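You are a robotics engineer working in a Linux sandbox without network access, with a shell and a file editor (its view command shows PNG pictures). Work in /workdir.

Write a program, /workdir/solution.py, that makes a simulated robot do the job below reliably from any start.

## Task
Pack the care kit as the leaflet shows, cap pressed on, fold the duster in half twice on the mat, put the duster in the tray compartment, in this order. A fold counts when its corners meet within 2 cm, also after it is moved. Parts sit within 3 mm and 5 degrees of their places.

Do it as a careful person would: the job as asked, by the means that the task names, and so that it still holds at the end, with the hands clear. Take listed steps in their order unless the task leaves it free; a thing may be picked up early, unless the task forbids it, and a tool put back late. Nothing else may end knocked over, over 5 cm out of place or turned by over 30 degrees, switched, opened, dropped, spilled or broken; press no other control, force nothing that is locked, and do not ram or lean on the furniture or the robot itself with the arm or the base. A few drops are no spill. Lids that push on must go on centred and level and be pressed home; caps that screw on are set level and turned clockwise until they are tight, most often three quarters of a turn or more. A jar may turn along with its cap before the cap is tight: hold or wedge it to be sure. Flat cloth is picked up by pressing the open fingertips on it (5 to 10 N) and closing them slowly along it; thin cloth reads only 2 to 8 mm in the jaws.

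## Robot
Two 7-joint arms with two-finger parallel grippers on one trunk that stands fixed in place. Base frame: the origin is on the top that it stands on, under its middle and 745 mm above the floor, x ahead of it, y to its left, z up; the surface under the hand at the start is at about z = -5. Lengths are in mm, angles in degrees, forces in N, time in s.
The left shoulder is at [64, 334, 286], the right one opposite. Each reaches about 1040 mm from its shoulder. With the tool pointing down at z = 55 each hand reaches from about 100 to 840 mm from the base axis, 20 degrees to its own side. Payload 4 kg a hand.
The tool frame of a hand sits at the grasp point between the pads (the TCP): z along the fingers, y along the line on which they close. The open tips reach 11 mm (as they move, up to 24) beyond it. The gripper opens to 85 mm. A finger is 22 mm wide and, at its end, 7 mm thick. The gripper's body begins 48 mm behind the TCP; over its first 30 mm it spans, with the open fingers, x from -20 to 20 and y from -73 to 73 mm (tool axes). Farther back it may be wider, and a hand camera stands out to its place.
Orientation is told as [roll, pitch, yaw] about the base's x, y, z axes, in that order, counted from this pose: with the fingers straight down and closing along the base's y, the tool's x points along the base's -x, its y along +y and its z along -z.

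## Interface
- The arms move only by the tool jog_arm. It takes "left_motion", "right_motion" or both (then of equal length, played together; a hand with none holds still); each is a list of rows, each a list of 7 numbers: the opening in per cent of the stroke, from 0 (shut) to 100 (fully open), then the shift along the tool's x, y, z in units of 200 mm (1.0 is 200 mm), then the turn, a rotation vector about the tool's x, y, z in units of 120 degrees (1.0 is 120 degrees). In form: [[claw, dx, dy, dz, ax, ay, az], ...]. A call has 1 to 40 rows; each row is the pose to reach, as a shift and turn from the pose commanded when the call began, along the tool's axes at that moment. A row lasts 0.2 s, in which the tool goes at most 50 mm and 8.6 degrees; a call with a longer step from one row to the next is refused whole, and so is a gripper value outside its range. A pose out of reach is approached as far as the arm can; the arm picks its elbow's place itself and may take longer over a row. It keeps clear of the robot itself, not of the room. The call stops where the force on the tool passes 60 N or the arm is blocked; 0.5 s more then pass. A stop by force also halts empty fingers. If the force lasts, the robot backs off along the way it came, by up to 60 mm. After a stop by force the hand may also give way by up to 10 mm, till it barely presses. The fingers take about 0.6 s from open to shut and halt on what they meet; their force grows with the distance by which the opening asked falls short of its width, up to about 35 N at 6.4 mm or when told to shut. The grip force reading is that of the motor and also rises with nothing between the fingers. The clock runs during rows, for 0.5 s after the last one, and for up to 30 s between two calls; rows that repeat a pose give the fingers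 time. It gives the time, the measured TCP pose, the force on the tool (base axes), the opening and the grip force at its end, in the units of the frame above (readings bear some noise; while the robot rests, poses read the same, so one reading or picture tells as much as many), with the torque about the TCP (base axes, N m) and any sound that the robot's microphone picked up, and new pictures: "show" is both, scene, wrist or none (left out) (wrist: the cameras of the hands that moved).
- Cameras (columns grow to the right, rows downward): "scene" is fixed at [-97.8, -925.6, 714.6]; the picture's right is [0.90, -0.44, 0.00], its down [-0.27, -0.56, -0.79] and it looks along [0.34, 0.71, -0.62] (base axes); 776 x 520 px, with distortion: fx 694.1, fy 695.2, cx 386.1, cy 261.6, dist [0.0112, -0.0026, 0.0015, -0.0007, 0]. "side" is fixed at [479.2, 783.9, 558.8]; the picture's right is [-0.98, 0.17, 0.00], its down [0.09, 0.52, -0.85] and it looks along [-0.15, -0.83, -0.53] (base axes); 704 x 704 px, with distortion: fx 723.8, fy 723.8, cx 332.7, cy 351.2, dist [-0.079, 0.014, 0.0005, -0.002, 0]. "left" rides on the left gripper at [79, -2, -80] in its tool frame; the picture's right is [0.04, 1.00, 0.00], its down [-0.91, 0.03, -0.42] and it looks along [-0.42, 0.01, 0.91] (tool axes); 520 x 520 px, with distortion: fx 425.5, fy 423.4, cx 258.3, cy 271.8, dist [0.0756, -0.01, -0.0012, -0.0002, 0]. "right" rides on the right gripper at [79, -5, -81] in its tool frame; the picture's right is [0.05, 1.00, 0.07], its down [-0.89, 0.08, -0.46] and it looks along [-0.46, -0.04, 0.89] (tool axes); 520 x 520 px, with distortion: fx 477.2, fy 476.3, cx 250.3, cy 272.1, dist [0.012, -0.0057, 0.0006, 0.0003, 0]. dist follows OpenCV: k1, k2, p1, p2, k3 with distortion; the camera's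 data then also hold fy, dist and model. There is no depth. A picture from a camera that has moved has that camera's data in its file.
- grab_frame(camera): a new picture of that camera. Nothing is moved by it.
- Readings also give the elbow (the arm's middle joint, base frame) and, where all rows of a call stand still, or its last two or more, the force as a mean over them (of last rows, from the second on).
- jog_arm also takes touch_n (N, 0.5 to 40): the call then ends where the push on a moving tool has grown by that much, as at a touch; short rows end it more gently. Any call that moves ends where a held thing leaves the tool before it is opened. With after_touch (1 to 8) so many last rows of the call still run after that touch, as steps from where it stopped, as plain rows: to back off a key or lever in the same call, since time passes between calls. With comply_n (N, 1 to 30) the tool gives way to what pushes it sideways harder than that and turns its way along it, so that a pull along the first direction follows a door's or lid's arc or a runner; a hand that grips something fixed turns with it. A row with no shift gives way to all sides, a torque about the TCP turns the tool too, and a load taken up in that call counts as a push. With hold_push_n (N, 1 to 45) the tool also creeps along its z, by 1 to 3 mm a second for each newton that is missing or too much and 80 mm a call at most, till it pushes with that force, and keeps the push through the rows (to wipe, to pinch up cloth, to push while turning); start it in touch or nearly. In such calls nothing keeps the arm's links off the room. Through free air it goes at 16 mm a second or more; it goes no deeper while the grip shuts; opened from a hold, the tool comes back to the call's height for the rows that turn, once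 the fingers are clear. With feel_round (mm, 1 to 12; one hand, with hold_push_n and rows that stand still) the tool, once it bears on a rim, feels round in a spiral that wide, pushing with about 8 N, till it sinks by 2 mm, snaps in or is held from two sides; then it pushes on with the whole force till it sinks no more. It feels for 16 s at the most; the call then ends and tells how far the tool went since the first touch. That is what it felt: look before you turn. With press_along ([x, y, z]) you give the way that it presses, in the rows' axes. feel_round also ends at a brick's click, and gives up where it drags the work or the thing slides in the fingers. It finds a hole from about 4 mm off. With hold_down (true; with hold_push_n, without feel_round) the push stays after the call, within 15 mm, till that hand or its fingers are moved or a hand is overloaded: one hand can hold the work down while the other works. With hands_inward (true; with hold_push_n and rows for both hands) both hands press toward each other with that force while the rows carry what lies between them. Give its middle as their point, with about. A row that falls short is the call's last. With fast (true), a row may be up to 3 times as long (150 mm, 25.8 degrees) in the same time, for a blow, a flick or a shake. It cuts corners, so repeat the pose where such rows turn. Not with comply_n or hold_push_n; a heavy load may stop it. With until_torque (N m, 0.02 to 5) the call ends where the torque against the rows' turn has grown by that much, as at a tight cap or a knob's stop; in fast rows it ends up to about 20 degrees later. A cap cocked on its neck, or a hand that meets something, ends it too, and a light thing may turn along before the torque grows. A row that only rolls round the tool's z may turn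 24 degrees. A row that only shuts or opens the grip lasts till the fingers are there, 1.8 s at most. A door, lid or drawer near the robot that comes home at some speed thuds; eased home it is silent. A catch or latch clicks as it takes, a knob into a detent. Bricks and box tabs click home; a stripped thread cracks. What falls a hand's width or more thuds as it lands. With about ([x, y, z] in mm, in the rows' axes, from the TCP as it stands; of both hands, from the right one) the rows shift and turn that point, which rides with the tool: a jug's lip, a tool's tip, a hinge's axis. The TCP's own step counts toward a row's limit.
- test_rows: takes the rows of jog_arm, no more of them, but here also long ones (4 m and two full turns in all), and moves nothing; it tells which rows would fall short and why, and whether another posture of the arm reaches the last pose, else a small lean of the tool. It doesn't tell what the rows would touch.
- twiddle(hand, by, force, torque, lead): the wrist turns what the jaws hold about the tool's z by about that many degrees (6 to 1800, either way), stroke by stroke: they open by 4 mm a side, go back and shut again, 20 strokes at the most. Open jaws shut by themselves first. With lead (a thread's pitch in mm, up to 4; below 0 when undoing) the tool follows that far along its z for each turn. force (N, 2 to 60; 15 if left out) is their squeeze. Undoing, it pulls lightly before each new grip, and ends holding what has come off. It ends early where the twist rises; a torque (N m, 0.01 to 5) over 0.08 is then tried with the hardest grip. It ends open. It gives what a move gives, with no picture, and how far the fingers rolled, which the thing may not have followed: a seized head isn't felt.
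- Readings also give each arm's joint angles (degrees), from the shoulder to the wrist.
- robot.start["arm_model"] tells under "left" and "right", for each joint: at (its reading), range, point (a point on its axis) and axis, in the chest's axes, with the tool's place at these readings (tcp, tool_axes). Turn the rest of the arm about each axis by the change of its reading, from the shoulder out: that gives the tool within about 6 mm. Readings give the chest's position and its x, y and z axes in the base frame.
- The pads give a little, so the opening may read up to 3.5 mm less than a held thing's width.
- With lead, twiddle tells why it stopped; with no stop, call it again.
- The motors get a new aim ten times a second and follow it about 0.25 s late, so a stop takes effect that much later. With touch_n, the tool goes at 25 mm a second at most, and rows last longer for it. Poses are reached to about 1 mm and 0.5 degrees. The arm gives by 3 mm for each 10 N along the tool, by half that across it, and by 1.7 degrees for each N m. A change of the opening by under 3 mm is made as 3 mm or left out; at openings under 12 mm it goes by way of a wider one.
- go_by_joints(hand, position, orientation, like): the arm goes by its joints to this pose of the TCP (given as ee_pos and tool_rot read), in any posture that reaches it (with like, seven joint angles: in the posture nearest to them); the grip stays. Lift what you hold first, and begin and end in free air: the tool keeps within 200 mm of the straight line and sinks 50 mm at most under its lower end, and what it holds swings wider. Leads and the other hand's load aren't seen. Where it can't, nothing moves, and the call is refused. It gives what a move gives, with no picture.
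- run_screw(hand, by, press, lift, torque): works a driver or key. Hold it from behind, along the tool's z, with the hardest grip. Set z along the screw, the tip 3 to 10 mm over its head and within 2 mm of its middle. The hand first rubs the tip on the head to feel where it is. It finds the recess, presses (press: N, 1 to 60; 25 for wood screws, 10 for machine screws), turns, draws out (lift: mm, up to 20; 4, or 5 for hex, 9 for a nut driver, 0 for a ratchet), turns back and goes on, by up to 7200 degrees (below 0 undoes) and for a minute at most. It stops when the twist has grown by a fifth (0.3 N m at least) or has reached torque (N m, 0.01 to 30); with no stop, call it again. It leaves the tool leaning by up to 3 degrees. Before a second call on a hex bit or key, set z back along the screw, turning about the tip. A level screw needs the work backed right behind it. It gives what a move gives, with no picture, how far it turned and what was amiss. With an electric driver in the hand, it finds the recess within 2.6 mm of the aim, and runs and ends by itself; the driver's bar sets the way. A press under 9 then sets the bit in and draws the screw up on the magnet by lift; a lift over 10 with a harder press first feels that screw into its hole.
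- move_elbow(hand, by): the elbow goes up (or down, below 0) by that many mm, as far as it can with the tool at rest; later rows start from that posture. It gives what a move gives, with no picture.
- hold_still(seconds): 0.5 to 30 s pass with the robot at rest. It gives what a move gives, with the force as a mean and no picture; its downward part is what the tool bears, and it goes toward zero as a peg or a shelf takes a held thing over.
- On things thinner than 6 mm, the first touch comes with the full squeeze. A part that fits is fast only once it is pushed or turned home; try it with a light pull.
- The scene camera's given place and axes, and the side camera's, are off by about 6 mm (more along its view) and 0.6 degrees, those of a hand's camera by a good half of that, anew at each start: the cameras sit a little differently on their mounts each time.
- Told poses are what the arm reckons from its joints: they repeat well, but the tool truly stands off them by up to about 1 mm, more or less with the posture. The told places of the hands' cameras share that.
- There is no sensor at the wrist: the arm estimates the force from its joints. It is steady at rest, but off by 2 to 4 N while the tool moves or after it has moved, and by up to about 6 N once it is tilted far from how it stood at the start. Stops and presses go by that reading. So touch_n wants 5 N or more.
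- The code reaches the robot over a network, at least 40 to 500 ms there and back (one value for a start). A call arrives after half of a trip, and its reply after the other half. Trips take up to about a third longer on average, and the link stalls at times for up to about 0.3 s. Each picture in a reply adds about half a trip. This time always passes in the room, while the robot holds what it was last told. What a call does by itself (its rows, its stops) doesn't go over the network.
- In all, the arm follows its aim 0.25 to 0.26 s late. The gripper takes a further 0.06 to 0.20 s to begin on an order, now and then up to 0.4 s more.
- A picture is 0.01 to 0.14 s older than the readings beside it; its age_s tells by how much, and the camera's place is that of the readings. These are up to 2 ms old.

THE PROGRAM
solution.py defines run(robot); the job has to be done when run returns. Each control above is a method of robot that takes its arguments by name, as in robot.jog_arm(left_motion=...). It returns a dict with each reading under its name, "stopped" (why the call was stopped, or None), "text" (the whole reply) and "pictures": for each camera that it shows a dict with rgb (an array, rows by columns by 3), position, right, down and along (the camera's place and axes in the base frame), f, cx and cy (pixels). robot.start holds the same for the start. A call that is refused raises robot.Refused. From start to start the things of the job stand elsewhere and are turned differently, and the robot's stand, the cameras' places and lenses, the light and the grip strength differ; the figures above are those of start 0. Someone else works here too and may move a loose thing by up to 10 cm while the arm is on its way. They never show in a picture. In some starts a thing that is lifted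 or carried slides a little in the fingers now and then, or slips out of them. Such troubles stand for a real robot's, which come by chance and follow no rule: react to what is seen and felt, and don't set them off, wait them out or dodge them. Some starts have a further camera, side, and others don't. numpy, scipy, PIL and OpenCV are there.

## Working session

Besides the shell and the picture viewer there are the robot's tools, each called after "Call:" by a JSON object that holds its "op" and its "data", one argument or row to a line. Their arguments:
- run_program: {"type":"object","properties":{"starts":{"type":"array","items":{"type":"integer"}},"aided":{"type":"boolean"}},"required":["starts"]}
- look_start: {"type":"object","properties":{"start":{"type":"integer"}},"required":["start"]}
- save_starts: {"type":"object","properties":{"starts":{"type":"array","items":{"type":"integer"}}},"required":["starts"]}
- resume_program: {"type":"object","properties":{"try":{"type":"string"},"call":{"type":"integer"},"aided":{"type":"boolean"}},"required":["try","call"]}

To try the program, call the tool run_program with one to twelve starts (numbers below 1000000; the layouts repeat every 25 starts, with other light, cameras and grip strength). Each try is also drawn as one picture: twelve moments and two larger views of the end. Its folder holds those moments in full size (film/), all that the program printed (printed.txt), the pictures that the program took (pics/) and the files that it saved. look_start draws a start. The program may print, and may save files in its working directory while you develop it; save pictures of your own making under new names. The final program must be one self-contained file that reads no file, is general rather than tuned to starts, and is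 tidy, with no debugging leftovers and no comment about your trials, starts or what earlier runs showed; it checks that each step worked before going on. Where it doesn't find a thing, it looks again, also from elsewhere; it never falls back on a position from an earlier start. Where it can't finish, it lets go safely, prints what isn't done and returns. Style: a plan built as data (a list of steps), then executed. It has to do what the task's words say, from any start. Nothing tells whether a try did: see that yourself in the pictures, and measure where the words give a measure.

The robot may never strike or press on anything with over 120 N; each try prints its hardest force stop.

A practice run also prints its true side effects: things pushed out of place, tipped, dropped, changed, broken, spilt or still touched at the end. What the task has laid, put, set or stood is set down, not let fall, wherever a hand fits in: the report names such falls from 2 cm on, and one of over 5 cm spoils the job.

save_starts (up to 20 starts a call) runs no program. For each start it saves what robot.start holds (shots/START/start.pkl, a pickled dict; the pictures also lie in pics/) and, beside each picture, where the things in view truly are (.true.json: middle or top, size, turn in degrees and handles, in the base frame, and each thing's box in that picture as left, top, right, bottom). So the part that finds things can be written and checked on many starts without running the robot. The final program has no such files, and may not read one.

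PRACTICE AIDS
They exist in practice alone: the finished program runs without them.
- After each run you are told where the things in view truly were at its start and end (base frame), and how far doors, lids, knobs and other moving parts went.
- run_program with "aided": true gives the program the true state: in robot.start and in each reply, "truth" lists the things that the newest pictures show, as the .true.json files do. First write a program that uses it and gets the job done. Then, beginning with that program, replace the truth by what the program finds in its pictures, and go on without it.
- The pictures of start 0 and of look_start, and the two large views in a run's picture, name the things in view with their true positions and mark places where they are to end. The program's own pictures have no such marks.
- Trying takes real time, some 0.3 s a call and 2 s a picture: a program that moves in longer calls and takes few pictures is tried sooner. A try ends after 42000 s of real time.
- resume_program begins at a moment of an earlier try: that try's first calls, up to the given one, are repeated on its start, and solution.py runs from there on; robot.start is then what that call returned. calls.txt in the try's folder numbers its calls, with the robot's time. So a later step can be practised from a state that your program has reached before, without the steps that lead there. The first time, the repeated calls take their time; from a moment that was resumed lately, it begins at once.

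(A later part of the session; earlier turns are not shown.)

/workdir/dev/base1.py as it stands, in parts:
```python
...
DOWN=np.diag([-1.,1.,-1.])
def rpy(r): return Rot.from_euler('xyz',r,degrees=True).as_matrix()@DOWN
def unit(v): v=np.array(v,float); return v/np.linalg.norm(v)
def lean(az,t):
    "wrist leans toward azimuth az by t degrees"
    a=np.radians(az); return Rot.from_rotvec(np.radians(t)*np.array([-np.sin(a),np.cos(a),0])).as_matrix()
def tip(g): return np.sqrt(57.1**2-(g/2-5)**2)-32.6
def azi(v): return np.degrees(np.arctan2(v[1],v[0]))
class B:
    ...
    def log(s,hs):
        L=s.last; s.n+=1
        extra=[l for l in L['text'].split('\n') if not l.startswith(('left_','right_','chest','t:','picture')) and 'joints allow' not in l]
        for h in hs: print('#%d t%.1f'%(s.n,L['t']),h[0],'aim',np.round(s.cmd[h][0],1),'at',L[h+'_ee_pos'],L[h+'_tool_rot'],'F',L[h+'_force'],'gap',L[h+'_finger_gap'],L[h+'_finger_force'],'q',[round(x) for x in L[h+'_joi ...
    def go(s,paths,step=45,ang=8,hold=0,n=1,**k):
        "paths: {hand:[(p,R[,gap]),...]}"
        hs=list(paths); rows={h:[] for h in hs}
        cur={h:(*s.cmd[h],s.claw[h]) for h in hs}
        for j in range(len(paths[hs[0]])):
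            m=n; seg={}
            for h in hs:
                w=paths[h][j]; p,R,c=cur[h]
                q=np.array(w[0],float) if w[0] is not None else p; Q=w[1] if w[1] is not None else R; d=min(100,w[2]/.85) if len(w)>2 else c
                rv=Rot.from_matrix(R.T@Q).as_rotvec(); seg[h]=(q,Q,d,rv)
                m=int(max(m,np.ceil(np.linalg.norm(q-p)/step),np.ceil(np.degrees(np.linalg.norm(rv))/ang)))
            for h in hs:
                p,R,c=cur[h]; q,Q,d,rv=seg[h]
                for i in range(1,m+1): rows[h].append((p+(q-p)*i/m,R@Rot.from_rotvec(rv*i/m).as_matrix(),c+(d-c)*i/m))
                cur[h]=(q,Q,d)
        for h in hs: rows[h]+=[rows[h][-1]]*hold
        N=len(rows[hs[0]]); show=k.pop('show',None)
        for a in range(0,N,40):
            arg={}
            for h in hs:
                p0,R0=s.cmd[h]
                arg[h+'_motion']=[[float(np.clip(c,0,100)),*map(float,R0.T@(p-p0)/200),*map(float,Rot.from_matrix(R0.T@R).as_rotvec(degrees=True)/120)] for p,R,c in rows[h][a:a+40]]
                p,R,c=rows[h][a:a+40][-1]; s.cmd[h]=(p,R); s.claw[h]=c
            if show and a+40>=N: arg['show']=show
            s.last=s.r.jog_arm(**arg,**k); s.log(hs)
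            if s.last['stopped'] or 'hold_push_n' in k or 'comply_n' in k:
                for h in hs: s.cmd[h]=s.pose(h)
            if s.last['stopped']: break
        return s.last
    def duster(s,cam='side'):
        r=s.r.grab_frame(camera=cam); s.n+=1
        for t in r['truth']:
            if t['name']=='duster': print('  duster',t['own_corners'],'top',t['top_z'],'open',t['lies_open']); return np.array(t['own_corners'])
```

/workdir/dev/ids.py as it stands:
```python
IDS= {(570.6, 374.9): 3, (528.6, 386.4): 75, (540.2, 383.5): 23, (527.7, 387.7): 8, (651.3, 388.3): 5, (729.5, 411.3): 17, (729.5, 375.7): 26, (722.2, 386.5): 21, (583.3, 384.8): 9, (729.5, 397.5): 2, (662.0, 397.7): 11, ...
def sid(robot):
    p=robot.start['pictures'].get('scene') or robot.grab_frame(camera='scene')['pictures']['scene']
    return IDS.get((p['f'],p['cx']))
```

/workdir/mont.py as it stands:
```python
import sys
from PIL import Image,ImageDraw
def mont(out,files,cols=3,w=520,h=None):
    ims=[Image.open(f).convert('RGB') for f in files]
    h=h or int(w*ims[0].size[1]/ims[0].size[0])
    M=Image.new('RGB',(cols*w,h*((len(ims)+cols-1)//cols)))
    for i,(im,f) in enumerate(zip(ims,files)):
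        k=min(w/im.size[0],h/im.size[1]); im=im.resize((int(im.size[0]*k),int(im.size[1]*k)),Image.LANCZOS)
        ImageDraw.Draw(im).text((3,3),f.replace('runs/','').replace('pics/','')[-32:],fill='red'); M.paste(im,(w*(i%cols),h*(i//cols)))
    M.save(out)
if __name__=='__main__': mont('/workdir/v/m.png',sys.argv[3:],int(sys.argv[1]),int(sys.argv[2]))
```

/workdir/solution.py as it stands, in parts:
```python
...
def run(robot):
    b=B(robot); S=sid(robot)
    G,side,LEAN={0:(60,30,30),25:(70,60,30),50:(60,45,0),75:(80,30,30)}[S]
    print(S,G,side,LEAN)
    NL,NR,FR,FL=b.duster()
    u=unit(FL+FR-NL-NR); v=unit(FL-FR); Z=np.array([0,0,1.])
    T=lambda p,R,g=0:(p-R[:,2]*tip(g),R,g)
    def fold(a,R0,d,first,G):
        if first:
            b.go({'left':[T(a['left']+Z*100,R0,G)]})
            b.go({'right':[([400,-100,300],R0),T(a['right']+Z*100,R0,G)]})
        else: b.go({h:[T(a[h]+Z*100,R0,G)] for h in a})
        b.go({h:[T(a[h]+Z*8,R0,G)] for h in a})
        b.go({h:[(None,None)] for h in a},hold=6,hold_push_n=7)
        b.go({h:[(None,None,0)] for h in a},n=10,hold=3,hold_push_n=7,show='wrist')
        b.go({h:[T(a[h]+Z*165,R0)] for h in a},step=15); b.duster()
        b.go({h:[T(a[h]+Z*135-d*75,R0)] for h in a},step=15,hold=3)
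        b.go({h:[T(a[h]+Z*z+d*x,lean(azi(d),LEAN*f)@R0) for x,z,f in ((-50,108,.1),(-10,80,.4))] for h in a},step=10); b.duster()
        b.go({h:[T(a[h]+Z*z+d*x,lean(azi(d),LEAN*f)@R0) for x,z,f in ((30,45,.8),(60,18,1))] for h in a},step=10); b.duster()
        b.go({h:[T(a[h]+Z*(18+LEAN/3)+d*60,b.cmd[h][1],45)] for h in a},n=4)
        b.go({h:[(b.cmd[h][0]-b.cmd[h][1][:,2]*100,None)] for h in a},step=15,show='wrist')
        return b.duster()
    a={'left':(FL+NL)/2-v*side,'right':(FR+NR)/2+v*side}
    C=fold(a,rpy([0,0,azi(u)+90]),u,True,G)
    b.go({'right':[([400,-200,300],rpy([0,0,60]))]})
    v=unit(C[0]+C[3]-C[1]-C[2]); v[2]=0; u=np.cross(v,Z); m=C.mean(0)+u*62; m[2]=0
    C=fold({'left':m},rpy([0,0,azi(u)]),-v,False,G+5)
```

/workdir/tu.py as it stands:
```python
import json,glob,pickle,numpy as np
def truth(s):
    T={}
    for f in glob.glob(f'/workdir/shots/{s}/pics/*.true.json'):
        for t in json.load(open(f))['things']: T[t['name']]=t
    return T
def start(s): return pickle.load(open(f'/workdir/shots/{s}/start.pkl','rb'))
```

```bash
cd /workdir; grep -E '^#(14|15|17|18) ' runs/007_start0/printed.txt | cut -c1-300; python3 mont.py 5 400 $(ls runs/007_start0/pics/*.png | grep -v -E '00[01]_')
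```

```text
#14 t33.3 l aim [433.8 262.3  45.8] at [434.2, 262.9, 43.3] [29.8, 0.1, 101.0] F [-1.1, 0.4, -1.5] gap 45.2 0.0 q [14, 51, 16, 90, -19, 71, 90]  
#14 t33.3 r aim [474.3  55.2  45.8] at [471.9, 54.7, 39.7] [30.3, 0.1, 101.2] F [2.4, 0.9, -0.4] gap 44.8 0.0 q [40, 73, 15, 36, -25, 101, -109]  
#15 t36.4 l aim [482.8 272.  132.4] at [469.2, 269.4, 104.7] [29.8, 0.1, 101.0] F [-1.8, 0.2, -0.9] gap 45.2 0.0 q [12, 49, 17, 80, -17, 83, 88]  ['right hand out of reach, approached as far as the arm can: row 5 (row 5: joint 6 at its end (1 is at the shoulder); short by 6.0 mm and 0.0 degrees)']
#15 t36.4 r aim [523.3  64.9 132.4] at [503.3, 59.6, 97.8] [30.0, -0.1, 101.2] F [3.0, 0.6, 0.6] gap 44.8 0.1 q [34, 80, -14, 9, 0, 118, -119]  ['right hand out of reach, approached as far as the arm can: row 5 (row 5: joint 6 at its end (1 is at the shoulder); short by 6.0 mm and 0.0 degrees)']
#17 t39.6 r aim [ 400. -200.  300.] at [380.0, -205.4, 264.4] [-0.1, 0.0, 59.9] F [-0.2, 1.7, -0.2] gap 44.8 0.1 q [14, 8, -8, 106, 1, 66, -142]  
#18 t43.1 l aim [387.5 145.7 117.4] at [374.0, 143.3, 90.8] [-0.1, -0.2, 9.8] F [0.4, -0.8, -0.1] gap 66.4 0.0 q [27, 27, -5, 119, 4, 34, 136]  
```

View /workdir/v/m.png

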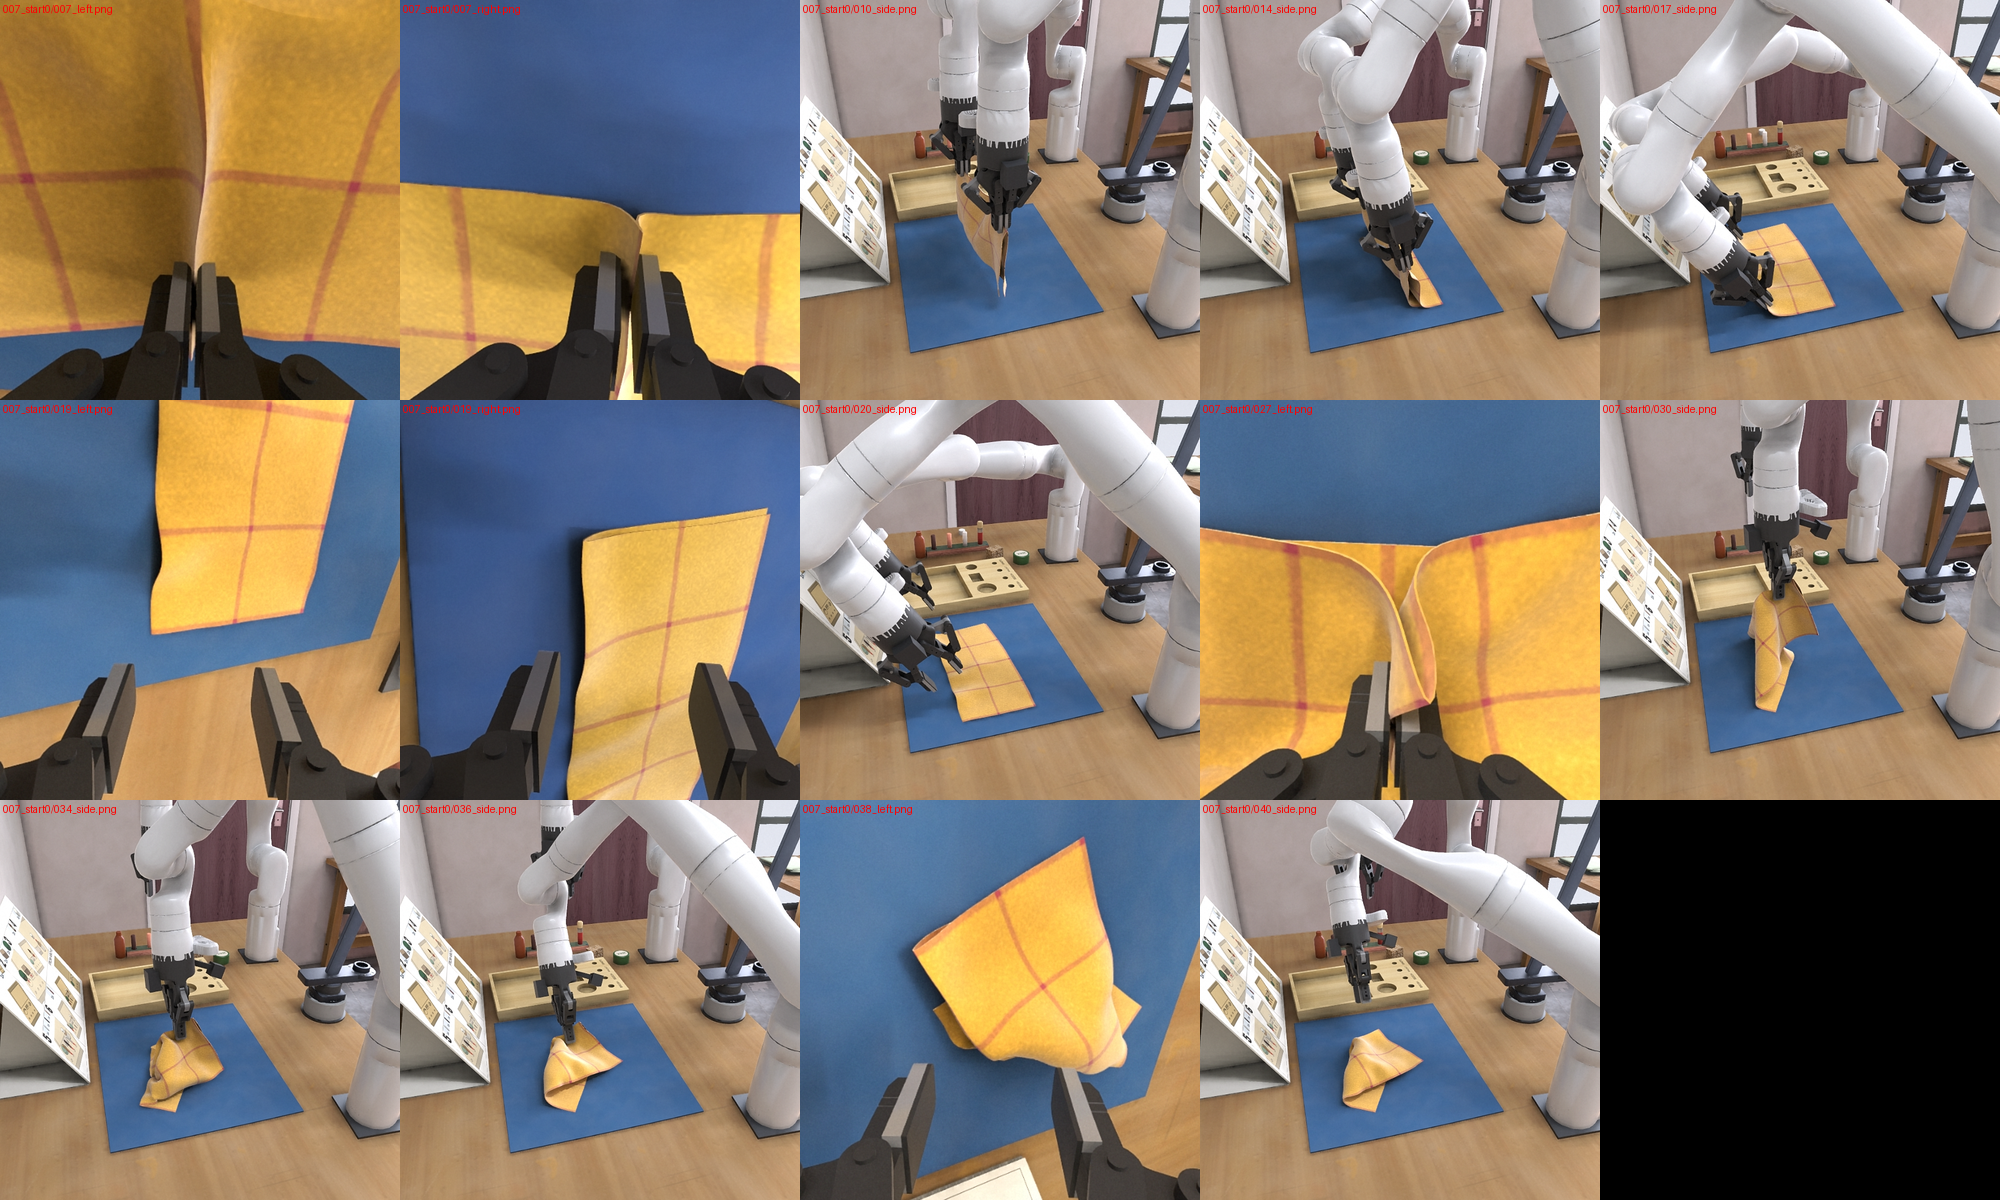

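Call:
{"op": "save_starts", "data": {
  "starts": [150,175,200,225]
}}

```text
shots/150: start.pkl, pics/000_scene.true.json, pics/000_right.true.json, pics/000_left.true.json, pics/000_side.true.json
shots/175: start.pkl, pics/000_scene.true.json, pics/000_right.true.json, pics/000_left.true.json, pics/000_side.true.json
shots/200: start.pkl, pics/000_scene.true.json, pics/000_right.true.json, pics/000_left.true.json, pics/000_side.true.json
shots/225: start.pkl, pics/000_scene.true.json, pics/000_right.true.json, pics/000_left.true.json, pics/000_side.true.json
```

```bash
cd /workdir; cat > mkids.py <<'E'
from tu import *
import os
print('IDS=',{(float(start(s)['pictures']['scene']['f']),float(start(s)['pictures']['scene']['cx'])):s for s in map(int,os.listdir('shots'))})
print("def sid(robot):\n    p=robot.start['pictures'].get('scene') or robot.grab_frame(camera='scene')['pictures']['scene']\n    return IDS.get((p['f'],p['cx']))")
E
python3 mkids.py > dev/ids.py
python3 - <<'E'
s=open('/workdir/dev/base1.py').read()
s=s.replace("def rpy(r)","_LOG=open('log.txt','w')\ndef print(*a): _LOG.write(' '.join(map(str,a))+'\\n'); _LOG.flush()\ndef rpy(r)")
s=s.replace("if s.last['stopped'] or 'hold_push_n' in k","short='out of reach' in s.last['text']\n            if short or s.last['stopped'] or 'hold_push_n' in k").replace("if s.last['stopped']: break","if s.last['stopped'] or short: break")
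s=s.replace("L['stopped'] or '',extra or ''","[e[:90] for e in extra] or ''")
s+='''
Z=np.array([0,0,1.])
T=lambda p,R,g=0:(p-R[:,2]*tip(g),R,g)
def pinch(b,a,R,G,F=7):
    b.go({h:[T(a[h]+Z*14,R[h],G)] for h in a})
    b.go({h:[(None,None)] for h in a},hold=7,hold_push_n=F)
    for i in range(3):
        if not b.go({h:[(None,None,0)] for h in a},n=10 if i==0 else 2,hold=1,hold_push_n=F,show='wrist')['stopped']: break
def fold1(b,G=60,side=35,LEAN=20,release=True):
    NL,NR,FR,FL=[np.array(c) for t in b.r.start['truth'] if t['name']=='duster' for c in t['own_corners']]
    u=unit(FL+FR-NL-NR); v=unit(FL-FR)
    a={'left':(FL+NL)/2-v*side,'right':(FR+NR)/2+v*side}; R0=rpy([0,0,azi(u)+90]); d=u
    b.go({'left':[T(a['left']+Z*100,R0,G)]})
    b.go({'right':[([400,-100,300],R0),T(a['right']+Z*100,R0,G)]})
    pinch(b,a,{h:R0 for h in a},G)
    a['left']=a['left']+v*3; a['right']=a['right']-v*3
    b.go({h:[T(a[h]+Z*150,R0),T(a[h]+Z*135-d*75,R0)] for h in a},step=15,hold=3)
    b.go({h:[T(a[h]+Z*z+d*x,lean(azi(d),LEAN*f)@R0) for x,z,f in ((-50,108,.1),(-10,80,.4),(30,45,.8),(60,18,1))] for h in a},step=12)
    if not release: return a,u,v
    b.go({h:[T(a[h]+Z*(18+LEAN/3)+d*60,b.cmd[h][1],45)] for h in a},n=4)
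    b.go({h:[(b.cmd[h][0]+Z*100+d*20,R0)] for h in a},step=25)
    return b.duster()
'''
open('/workdir/dev/base1.py','w').write(s)
E
cat dev/base1.py dev/ids.py > solution.py; cat >> solution.py <<'E'
def run(robot):
    b=B(robot); S=sid(robot)
    V={0:('near',18),25:('near',36),50:('two',18),75:('scoop',45),100:('scoop',25),125:('push',40)}[S]; print(V)
    if V[0]=='push':
        a,u,v=fold1(b,release=False)
        b.go({'left':[(b.cmd['left'][0]-v*V[1],None)],'right':[(b.cmd['right'][0]+v*V[1],None)]},step=8,show='wrist'); b.duster()
        b.go({h:[(b.cmd[h][0]+Z*6,None,45)] for h in a},n=4)
        b.go({h:[(b.cmd[h][0]+Z*100+u*20,rpy([0,0,100]))] for h in a},step=25,show='wrist'); b.duster()
        return
    C=fold1(b)
    b.go({'right':[([400,-300,300],rpy([0,0,60]))]})
    v=unit(C[0]+C[3]-C[1]-C[2]); v[2]=0; u=np.cross(v,Z); m=C.mean(0); m[2]=0; h='left'
    R=rpy([0,0,azi(u)])
    if V[0] in('near','two'):
        a=m+u*(135-V[1]); b.go({h:[T(a+Z*100,R,65)]}); pinch(b,{h:a},{h:R},65); b.duster()
        b.go({h:[T(a+Z*30,R)]},step=10,show='wrist'); b.duster()
        if V[0]=='near':
            R1=lean(azi(u),-40)@R
            R1=lean(azi(u),-40)@R
            b.go({h:[T(a+Z*110-u*40,R1),T(a+Z*200-u*70,R1)]},step=12,show='wrist'); b.duster(); b.duster('scene')
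        else:
            b.go({h:[T(a+Z*8,R)]},step=10); b.go({h:[T(a+Z*8,R,30)]},n=3)
            a=m+u*68
            b.go({h:[T(a+Z*8,R,30)]},step=10,show='wrist'); b.duster()
            b.go({h:[T(a+Z*4,R,0)]},n=6,hold=3,show='wrist')
            b.go({h:[T(a+Z*160,R)]},step=12,show='wrist'); b.duster(); b.duster('scene')
    else:
        L=V[1]; G=L+15; e=(C[1]+C[2])/2+u*62; e[2]=0; a=e+v*(L-G/2)
        R=lean(azi(-v),2)@R
        b.go({h:[T(a+Z*100,R,G),T(a+Z*14,R,G)]})
        b.go({h:[(None,None)]},hold=7,hold_push_n=8,show='wrist')
        b.go({h:[(b.cmd[h][0]+v*G/4,None,G/2)]},n=6,hold_push_n=8,show='wrist')
        b.go({h:[(b.cmd[h][0]+v*G/4,None,0)]},n=6,hold=1,hold_push_n=8,show='wrist')
        b.go({h:[(b.cmd[h][0]+v*30+Z*90,None,0)]},step=12,show='wrist'); b.duster(); b.duster('scene')
E
cat > lg.sh <<'E'
#!/bin/bash
# lg.sh N pattern
cd /workdir; n=$(ls runs | tail -1 | cut -d_ -f1); for d in $(ls -dv runs/${n}_*); do echo $d; grep -E "$1" $d/log.txt | sed 's/aim.* F / /; s/q \[[^]]*\]//; s/\.0\b//g'| cut -c1-${2:-150}; done
E
chmod +x lg.sh; cat > rows.py <<'E'
import sys,glob,os,re
from PIL import Image,ImageDraw
n=sorted(os.listdir('/workdir/runs'))[-1].split('_')[0]
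k=int(sys.argv[1]); w=int(sys.argv[2]); sel=sys.argv[3:]
ds=sorted(glob.glob(f'/workdir/runs/{n}_*'),key=lambda d:int(re.search(r'start(\d+)',d)[1]))
if sel: ds=[d for d in ds if re.search(r'start(\d+)',d)[1] in sel]
M=Image.new('RGB',(k*w,len(ds)*w))
for j,d in enumerate(ds):
    for i,f in enumerate(sorted(glob.glob(d+'/pics/*.png'))[-k:]):
        im=Image.open(f).convert('RGB')
        if 'side' in f or 'scene' in f:
            import json,numpy as np
            c=json.load(open(f[:-3]+'json')); q=np.array([390,120,60])-c['position']; z=q@c['along']
            x,y=c['cx']+c['f']*(q@c['right'])/z,c['cy']+c['f']*(q@c['down'])/z; r=c['f']*200/z
            im=im.crop((int(x-r),int(y-r),int(x+r),int(y+r)))
        im=im.resize((w,w),Image.LANCZOS); ImageDraw.Draw(im).text((3,3),d.split('_')[-1]+' '+os.path.basename(f),fill='red'); M.paste(im,(i*w,j*w))
M.save('/workdir/v/m.png')
E
```

```text
(no output)
```

Call:
{"op": "run_program", "data": {
  "starts": [0,25,50,75,100,125],
  "aided": true
}}

```text
start 0: the program ran to its end; ended at 47 s after 21 calls; force stops 0; side effects: ck duster is still touched; picture: runs/009_start0/film.png
truly, at the start (base frame, mm): small wax tin middle [188.0, -312.0, 9.0], turned 12.0 degrees; cork block middle [263.0, -353.0, 12.0], turned -151.0 degrees; oil bottle middle [489.0, -401.0, 37.0], turned 14.0 degrees; wax brush middle [296.0, -426.0, 44.0], turned -85.0 degrees; beech wax stick middle [396.0, -418.0, 29.0], turned -85.0 degrees; walnut wax stick middle [446.0, -413.0, 29.0], turned -85.0 degrees; white wax stick middle [346.0, -422.0, 29.0], turned -85.0 degrees; bottle cap middle [341.0, -558.0, 4.0], turned 50.0 degrees; duster middle [384.0, 146.0, 0.0], its own corners [[222.0,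 251.0, -1.0], [274.0, -15.0, -1.0], [547.0, 39.0, -1.0], [495.0, 305.0, -1.0]], 99% lying open; mat top [373.0, 133.0, -2.0], turned -85.0 degrees; tray compartment top [469.0, -162.0, 1.0], turned -82.0 degrees; wooden tray middle [400.0, -171.0, 10.0], turned -82.0 degrees; leaflet middle [680.0, -34.0, 128.0], turned -85.0 degrees
truly, at the end (base frame, mm): small wax tin middle [188.0, -312.0, 9.0], turned 12.0 degrees; cork block middle [263.0, -353.0, 12.0], turned -151.0 degrees; oil bottle middle [489.0, -401.0, 37.0], turned 14.0 degrees; wax brush middle [296.0, -426.0, 44.0], turned -85.0 degrees; beech wax stick middle [396.0, -418.0, 29.0], turned -85.0 degrees; walnut wax stick middle [446.0, -413.0, 29.0], turned -85.0 degrees; white wax stick middle [346.0, -422.0, 29.0], turned -85.0 degrees; bottle cap middle [341.0, -558.0, 4.0], turned 50.0 degrees; duster middle [366.0, 131.0, 134.0], its own corners [[328.0, 158.0, 57.0], [357.0, 120.0, 61.0], [357.0, 130.0, 32.0], [366.0, 135.0, 36.0]], 13% lying open; mat top [373.0, 133.0, -2.0], turned -85.0 degrees; tray compartment top [469.0, -162.0, 1.0], turned -82.0 degrees; wooden tray middle [400.0, -171.0, 10.0], turned -82.0 degrees; leaflet middle [680.0, -34.0, 128.0], turned -85.0 degrees

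start 25: the program ran to its end; ended at 54 s after 21 calls; force stops 0; side effects: ck duster is still touched; picture: runs/009_start25/film.png
truly, at the start (base frame, mm): small wax tin middle [188.0, -312.0, 9.0], turned 12.0 degrees; cork block middle [263.0, -353.0, 12.0], turned -151.0 degrees; oil bottle middle [489.0, -401.0, 37.0], turned 14.0 degrees; wax brush middle [296.0, -426.0, 44.0], turned -85.0 degrees; beech wax stick middle [396.0, -418.0, 29.0], turned -85.0 degrees; walnut wax stick middle [446.0, -413.0, 29.0], turned -85.0 degrees; white wax stick middle [346.0, -422.0, 29.0], turned -85.0 degrees; bottle cap middle [341.0, -558.0, 4.0], turned 50.0 degrees; duster middle [384.0, 146.0, 0.0], its own corners [[222.0, 251.0, -1.0], [274.0, -15.0, -1.0], [547.0, 39.0, -1.0], [495.0, 305.0, -1.0]], 99% lying open; mat top [373.0, 133.0, -2.0], turned -85.0 degrees; tray compartment top [469.0, -162.0, 1.0], turned -82.0 degrees; leaflet middle [680.0, -34.0, 128.0], turned -85.0 degrees; wooden tray middle [400.0, -171.0, 10.0], turned -82.0 degrees
truly, at the end (base frame, mm): small wax tin middle [188.0, -312.0, 9.0], turned 12.0 degrees; cork block middle [263.0, -353.0, 12.0], turned -151.0 degrees; oil bottle middle [489.0, -401.0, 37.0], turned 14.0 degrees; wax brush middle [296.0, -426.0, 44.0], turned -85.0 degrees; beech wax stick middle [396.0, -418.0, 29.0], turned -85.0 degrees; walnut wax stick middle [446.0, -413.0, 29.0], turned -85.0 degrees; white wax stick middle [346.0, -422.0, 29.0], turned -85.0 degrees; bottle cap middle [341.0, -558.0, 4.0], turned 50.0 degrees; duster middle [359.0, 131.0, 137.0], its own corners [[323.0, 142.0, 41.0], [374.0, 94.0, 68.0], [393.0, 84.0, 68.0], [384.0, 143.0, 34.0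]], 14% lying open; mat top [373.0, 133.0, -2.0], turned -85.0 degrees; tray compartment top [469.0, -162.0, 1.0], turned -82.0 degrees; wooden tray middle [400.0, -171.0, 10.0], turned -82.0 degrees; leaflet middle [680.0, -34.0, 128.0], turned -85.0 degrees

start 50: the program ran to its end; ended at 64 s after 26 calls; force stops 0; side effects: ck duster is still touched; picture: runs/009_start50/film.png
truly, at the start (base frame, mm): small wax tin middle [188.0, -312.0, 9.0], turned 12.0 degrees; cork block middle [263.0, -353.0, 12.0], turned -151.0 degrees; oil bottle middle [489.0, -401.0, 37.0], turned 14.0 degrees; wax brush middle [296.0, -426.0, 44.0], turned -85.0 degrees; beech wax stick middle [396.0, -418.0, 29.0], turned -85.0 degrees; walnut wax stick middle [446.0, -413.0, 29.0], turned -85.0 degrees; white wax stick middle [346.0, -422.0, 29.0], turned -85.0 degrees; bottle cap middle [341.0, -558.0, 4.0], turned 50.0 degrees; duster middle [384.0, 146.0, 0.0], its own corners [[222.0, 251.0, -1.0], [274.0, -15.0, -1.0], [547.0, 39.0, -1.0], [495.0, 305.0, -1.0]], 99% lying open; mat top [373.0, 133.0, -2.0], turned -85.0 degrees; tray compartment top [469.0, -162.0, 1.0], turned -82.0 degrees; leaflet middle [680.0, -34.0, 128.0], turned -85.0 degrees; wooden tray middle [400.0, -171.0, 10.0], turned -82.0 degrees
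truly, at the end (base frame, mm): small wax tin middle [188.0, -312.0, 9.0], turned 12.0 degrees; cork block middle [263.0, -353.0, 12.0], turned -151.0 degrees; oil bottle middle [489.0, -401.0, 37.0], turned 14.0 degrees; wax brush middle [296.0, -426.0, 44.0], turned -85.0 degrees; beech wax stick middle [396.0, -418.0, 29.0], turned -85.0 degrees; walnut wax stick middle [446.0, -413.0, 29.0], turned -85.0 degrees; white wax stick middle [346.0, -422.0, 29.0], turned -85.0 degrees; bottle cap middle [341.0, -558.0, 4.0], turned 50.0 degrees; duster middle [393.0, 146.0, 101.0], its own corners [[339.0, 153.0, 58.0], [344.0, 103.0, 48.0], [463.0, 122.0, -1.0], [397.0, 199.0, -1.0]], 18% lying open; mat top [373.0, 133.0, -2.0], turned -85.0 degrees; tray compartment top [469.0, -162.0, 1.0], turned -82.0 degrees; wooden tray middle [400.0, -171.0, 10.0], turned -82.0 degrees; leaflet middle [680.0, -34.0, 128.0], turned -85.0 degrees

start 75: the program ran to its end; ended at 44 s after 18 calls; force stops 0; side effects: ck duster is still touched; picture: runs/009_start75/film.png
truly, at the start (base frame, mm): small wax tin middle [188.0, -312.0, 9.0], turned 12.0 degrees; cork block middle [263.0, -353.0, 12.0], turned -151.0 degrees; oil bottle middle [489.0, -401.0, 37.0], turned 14.0 degrees; wax brush middle [296.0, -426.0, 44.0], turned -85.0 degrees; beech wax stick middle [396.0, -418.0, 29.0], turned -85.0 degrees; walnut wax stick middle [446.0, -413.0, 29.0], turned -85.0 degrees; white wax stick middle [346.0, -422.0, 29.0], turned -85.0 degrees; bottle cap middle [341.0, -558.0, 4.0], turned 50.0 degrees; duster middle [384.0, 146.0, 0.0], its own corners [[222.0, 251.0, -1.0], [274.0, -15.0, -1.0], [547.0, 39.0, -1.0], [495.0, 305.0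, -1.0]], 99% lying open; mat top [373.0, 133.0, -2.0], turned -85.0 degrees; tray compartment top [469.0, -161.0, 1.0], turned -82.0 degrees; leaflet middle [680.0, -34.0, 128.0], turned -85.0 degrees; wooden tray middle [400.0, -171.0, 10.0], turned -82.0 degrees
truly, at the end (base frame, mm): small wax tin middle [188.0, -312.0, 9.0], turned 12.0 degrees; cork block middle [263.0, -353.0, 12.0], turned -151.0 degrees; oil bottle middle [489.0, -401.0, 37.0], turned 14.0 degrees; wax brush middle [296.0, -426.0, 44.0], turned -85.0 degrees; beech wax stick middle [396.0, -418.0, 29.0], turned -85.0 degrees; walnut wax stick middle [446.0, -413.0, 29.0], turned -85.0 degrees; white wax stick middle [346.0, -422.0, 29.0], turned -85.0 degrees; bottle cap middle [341.0, -558.0, 4.0], turned 50.0 degrees; duster middle [394.0, 153.0, 32.0], its own corners [[299.0, 262.0, 0.0], [377.0, 35.0, 93.0], [379.0, 68.0, 100.0], [300.0, 253.0, -1.0]], 41% lying open; mat top [373.0, 133.0, -2.0], turned -85.0 degrees; tray compartment top [469.0, -161.0, 1.0], turned -82.0 degrees; wooden tray middle [400.0, -171.0, 10.0], turned -82.0 degrees; leaflet middle [680.0, -34.0, 128.0], turned -85.0 degrees

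start 100: the program ran to its end; ended at 47 s after 18 calls; force stops 0; side effects: ck duster is still touched; picture: runs/009_start100/film.png
truly, at the start (base frame, mm): small wax tin middle [188.0, -312.0, 9.0], turned 12.0 degrees; cork block middle [263.0, -353.0, 12.0], turned -151.0 degrees; oil bottle middle [489.0, -401.0, 37.0], turned 14.0 degrees; wax brush middle [296.0, -426.0, 44.0], turned -85.0 degrees; beech wax stick middle [396.0, -418.0, 29.0], turned -85.0 degrees; walnut wax stick middle [446.0, -413.0, 29.0], turned -85.0 degrees; white wax stick middle [346.0, -422.0, 29.0], turned -85.0 degrees; bottle cap middle [341.0, -558.0, 4.0], turned 50.0 degrees; duster middle [384.0, 146.0, 0.0], its own corners [[222.0, 251.0, -1.0], [274.0, -15.0, -1.0], [547.0, 39.0, -1.0], [495.0, 305.0, -1.0]], 99% lying open; mat top [373.0, 133.0, -2.0], turned -85.0 degrees; tray compartment top [469.0, -161.0, 1.0], turned -82.0 degrees; wooden tray middle [400.0, -171.0, 10.0], turned -82.0 degrees; leaflet middle [680.0, -34.0, 128.0], turned -85.0 degrees
truly, at the end (base frame, mm): small wax tin middle [188.0, -312.0, 9.0], turned 12.0 degrees; cork block middle [263.0, -353.0, 12.0], turned -151.0 degrees; oil bottle middle [489.0, -401.0, 37.0], turned 14.0 degrees; wax brush middle [296.0, -426.0, 44.0], turned -85.0 degrees; beech wax stick middle [396.0, -418.0, 29.0], turned -85.0 degrees; walnut wax stick middle [446.0, -413.0, 29.0], turned -85.0 degrees; white wax stick middle [346.0, -422.0, 29.0], turned -85.0 degrees; bottle cap middle [341.0, -558.0, 4.0], turned 50.0 degrees; duster middle [393.0, 152.0, 14.0], its own corners [[312.0, 276.0, 0.0], [347.0, 41.0, 95.0], [359.0, 0.0, -1.0], [320.0, 273.0, -1.0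]], 46% lying open; mat top [373.0, 133.0, -2.0], turned -85.0 degrees; tray compartment top [469.0, -161.0, 1.0], turned -82.0 degrees; wooden tray middle [400.0, -171.0, 10.0], turned -82.0 degrees; leaflet middle [680.0, -34.0, 128.0], turned -85.0 degrees

start 125: the program ran to its end; ended at 30 s after 12 calls; force stops 0; side effects: none; picture: runs/009_start125/film.png
truly, at the start (base frame, mm): small wax tin middle [188.0, -312.0, 9.0], turned 12.0 degrees; cork block middle [263.0, -353.0, 12.0], turned -151.0 degrees; oil bottle middle [489.0, -401.0, 37.0], turned 14.0 degrees; wax brush middle [296.0, -426.0, 44.0], turned -85.0 degrees; beech wax stick middle [396.0, -418.0, 29.0], turned -85.0 degrees; walnut wax stick middle [446.0, -413.0, 29.0], turned -85.0 degrees; white wax stick middle [346.0, -422.0, 29.0], turned -85.0 degrees; bottle cap middle [341.0, -558.0, 4.0], turned 50.0 degrees; duster middle [384.0, 146.0, 0.0], its own corners [[222.0, 251.0, -1.0], [274.0, -15.0, -1.0], [547.0, 39.0, -1.0], [495.0, 305.0, -1.0]], 99% lying open; mat top [373.0, 133.0, -2.0], turned -85.0 degrees; tray compartment top [469.0, -161.0, 1.0], turned -82.0 degrees; wooden tray middle [400.0, -171.0, 10.0], turned -82.0 degrees; leaflet middle [680.0, -34.0, 128.0], turned -85.0 degrees
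truly, at the end (base frame, mm): small wax tin middle [188.0, -312.0, 9.0], turned 12.0 degrees; cork block middle [263.0, -353.0, 12.0], turned -151.0 degrees; oil bottle middle [489.0, -401.0, 37.0], turned 14.0 degrees; wax brush middle [296.0, -426.0, 44.0], turned -85.0 degrees; beech wax stick middle [396.0, -418.0, 29.0], turned -85.0 degrees; walnut wax stick middle [446.0, -413.0, 29.0], turned -85.0 degrees; white wax stick middle [346.0, -422.0, 29.0], turned -85.0 degrees; bottle cap middle [341.0, -558.0, 4.0], turned 50.0 degrees; duster middle [396.0, 147.0, 3.0], its own corners [[319.0, 272.0, 0.0], [373.0, 6.0, -1.0], [381.0, 2.0, -1.0], [325.0, 268.0, -1.0]], 44% lying open; mat top [373.0, 133.0, -2.0], turned -85.0 degrees; tray compartment top [469.0, -161.0, 1.0], turned -82.0 degrees; leaflet middle [680.0, -34.0, 128.0], turned -85.0 degrees; wooden tray middle [400.0, -171.0, 10.0], turned -82.0 degrees
```

```bash
cd /workdir; ./lg.sh 'duster|stopped|^\(|reach'; python3 rows.py 7 285
```

```text
runs/009_start0
('near', 18)
  duster [[298, 266, 0], [356, -4, -1], [395, -10, -1], [300, 251, -1]] top 15 open 0.53
  duster [[329, 248, 0], [380, 26, -1], [409, 3, -1], [313, 249, -1]] top 47 open 0.4
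  duster [[335, 246, 0], [378, 32, -1], [411, 8, -1], [321, 248, -1]] top 62 open 0.41
  duster [[329, 158, 57], [357, 119, 61], [358, 128, 33], [367, 134, 36]] top 216 open 0.13
  duster [[329, 158, 57], [357, 119, 61], [358, 129, 32], [366, 135, 36]] top 216 open 0.13
runs/009_start25
('near', 36)
  duster [[299, 269, 0], [351, -4, 0], [351, -4, -1], [304, 267, -1]] top 9 open 0.52
  duster [[314, 255, 0], [377, 19, 0], [377, 1, -1], [309, 269, -1]] top 56 open 0.4
  duster [[312, 254, 0], [388, 25, 0], [391, 7, -1], [309, 267, -1]] top 50 open 0.4
  duster [[322, 145, 41], [373, 94, 68], [393, 84, 68], [383, 148, 34]] top 228 open 0.15
  duster [[322, 142, 41], [374, 94, 69], [394, 83, 68], [383, 142, 34]] top 228 open 0.15
runs/009_start50
('two', 18)
  duster [[299, 269, 0], [354, -3, -1], [356, -5, -1], [300, 267, -1]] top 5 open 0.52
  duster [[316, 240, 0], [357, 31, 0], [360, -4, -1], [306, 269, -1]] top 48 open 0.41
  duster [[319, 229, 1], [363, 35, 0], [371, -1, 0], [314, 268, -1]] top 58 open 0.43
  duster [[308, 236, 0], [345, 23, -1], [371, -1, -1], [314, 268, -1]] top 48 open 0.39
  duster [[339, 156, 59], [344, 107, 48], [463, 122, -1], [397, 199, -1]] top 192 open 0.17
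  duster [[339, 154, 59], [345, 104, 48], [463, 122, -1], [397, 199, -1]] top 191 open 0.17
runs/009_start75
('scoop', 45)
  duster [[300, 263, 1], [359, -6, -1], [389, -11, -1], [300, 253, -1]] top 16 open 0.52
  duster [[299, 262, 0], [377, 35, 93], [379, 68, 100], [300, 253, -1]] top 111 open 0.41
  duster [[299, 262, 0], [377, 35, 93], [379, 68, 100], [300, 253, -1]] top 111 open 0.41
runs/009_start100
('scoop', 25)
  duster [[314, 281, 0], [350, 5, -1], [358, -1, -1], [320, 273, -1]] top 19 open 0.51
  duster [[312, 276, 0], [347, 41, 95], [359, 0, -1], [320, 273, -1]] top 101 open 0.46
  duster [[312, 276, 0], [347, 41, 95], [359, 0, -1], [320, 273, -1]] top 101 open 0.46
runs/009_start125
('push', 40)
  duster [[320, 270, 0], [375, 8, -1], [380, 2, -1], [325, 267, -1]] top 30 open 0.42
  duster [[319, 272, 0], [373, 6, -1], [381, 2, -1], [325, 268, -1]] top 26 open 0.44
```

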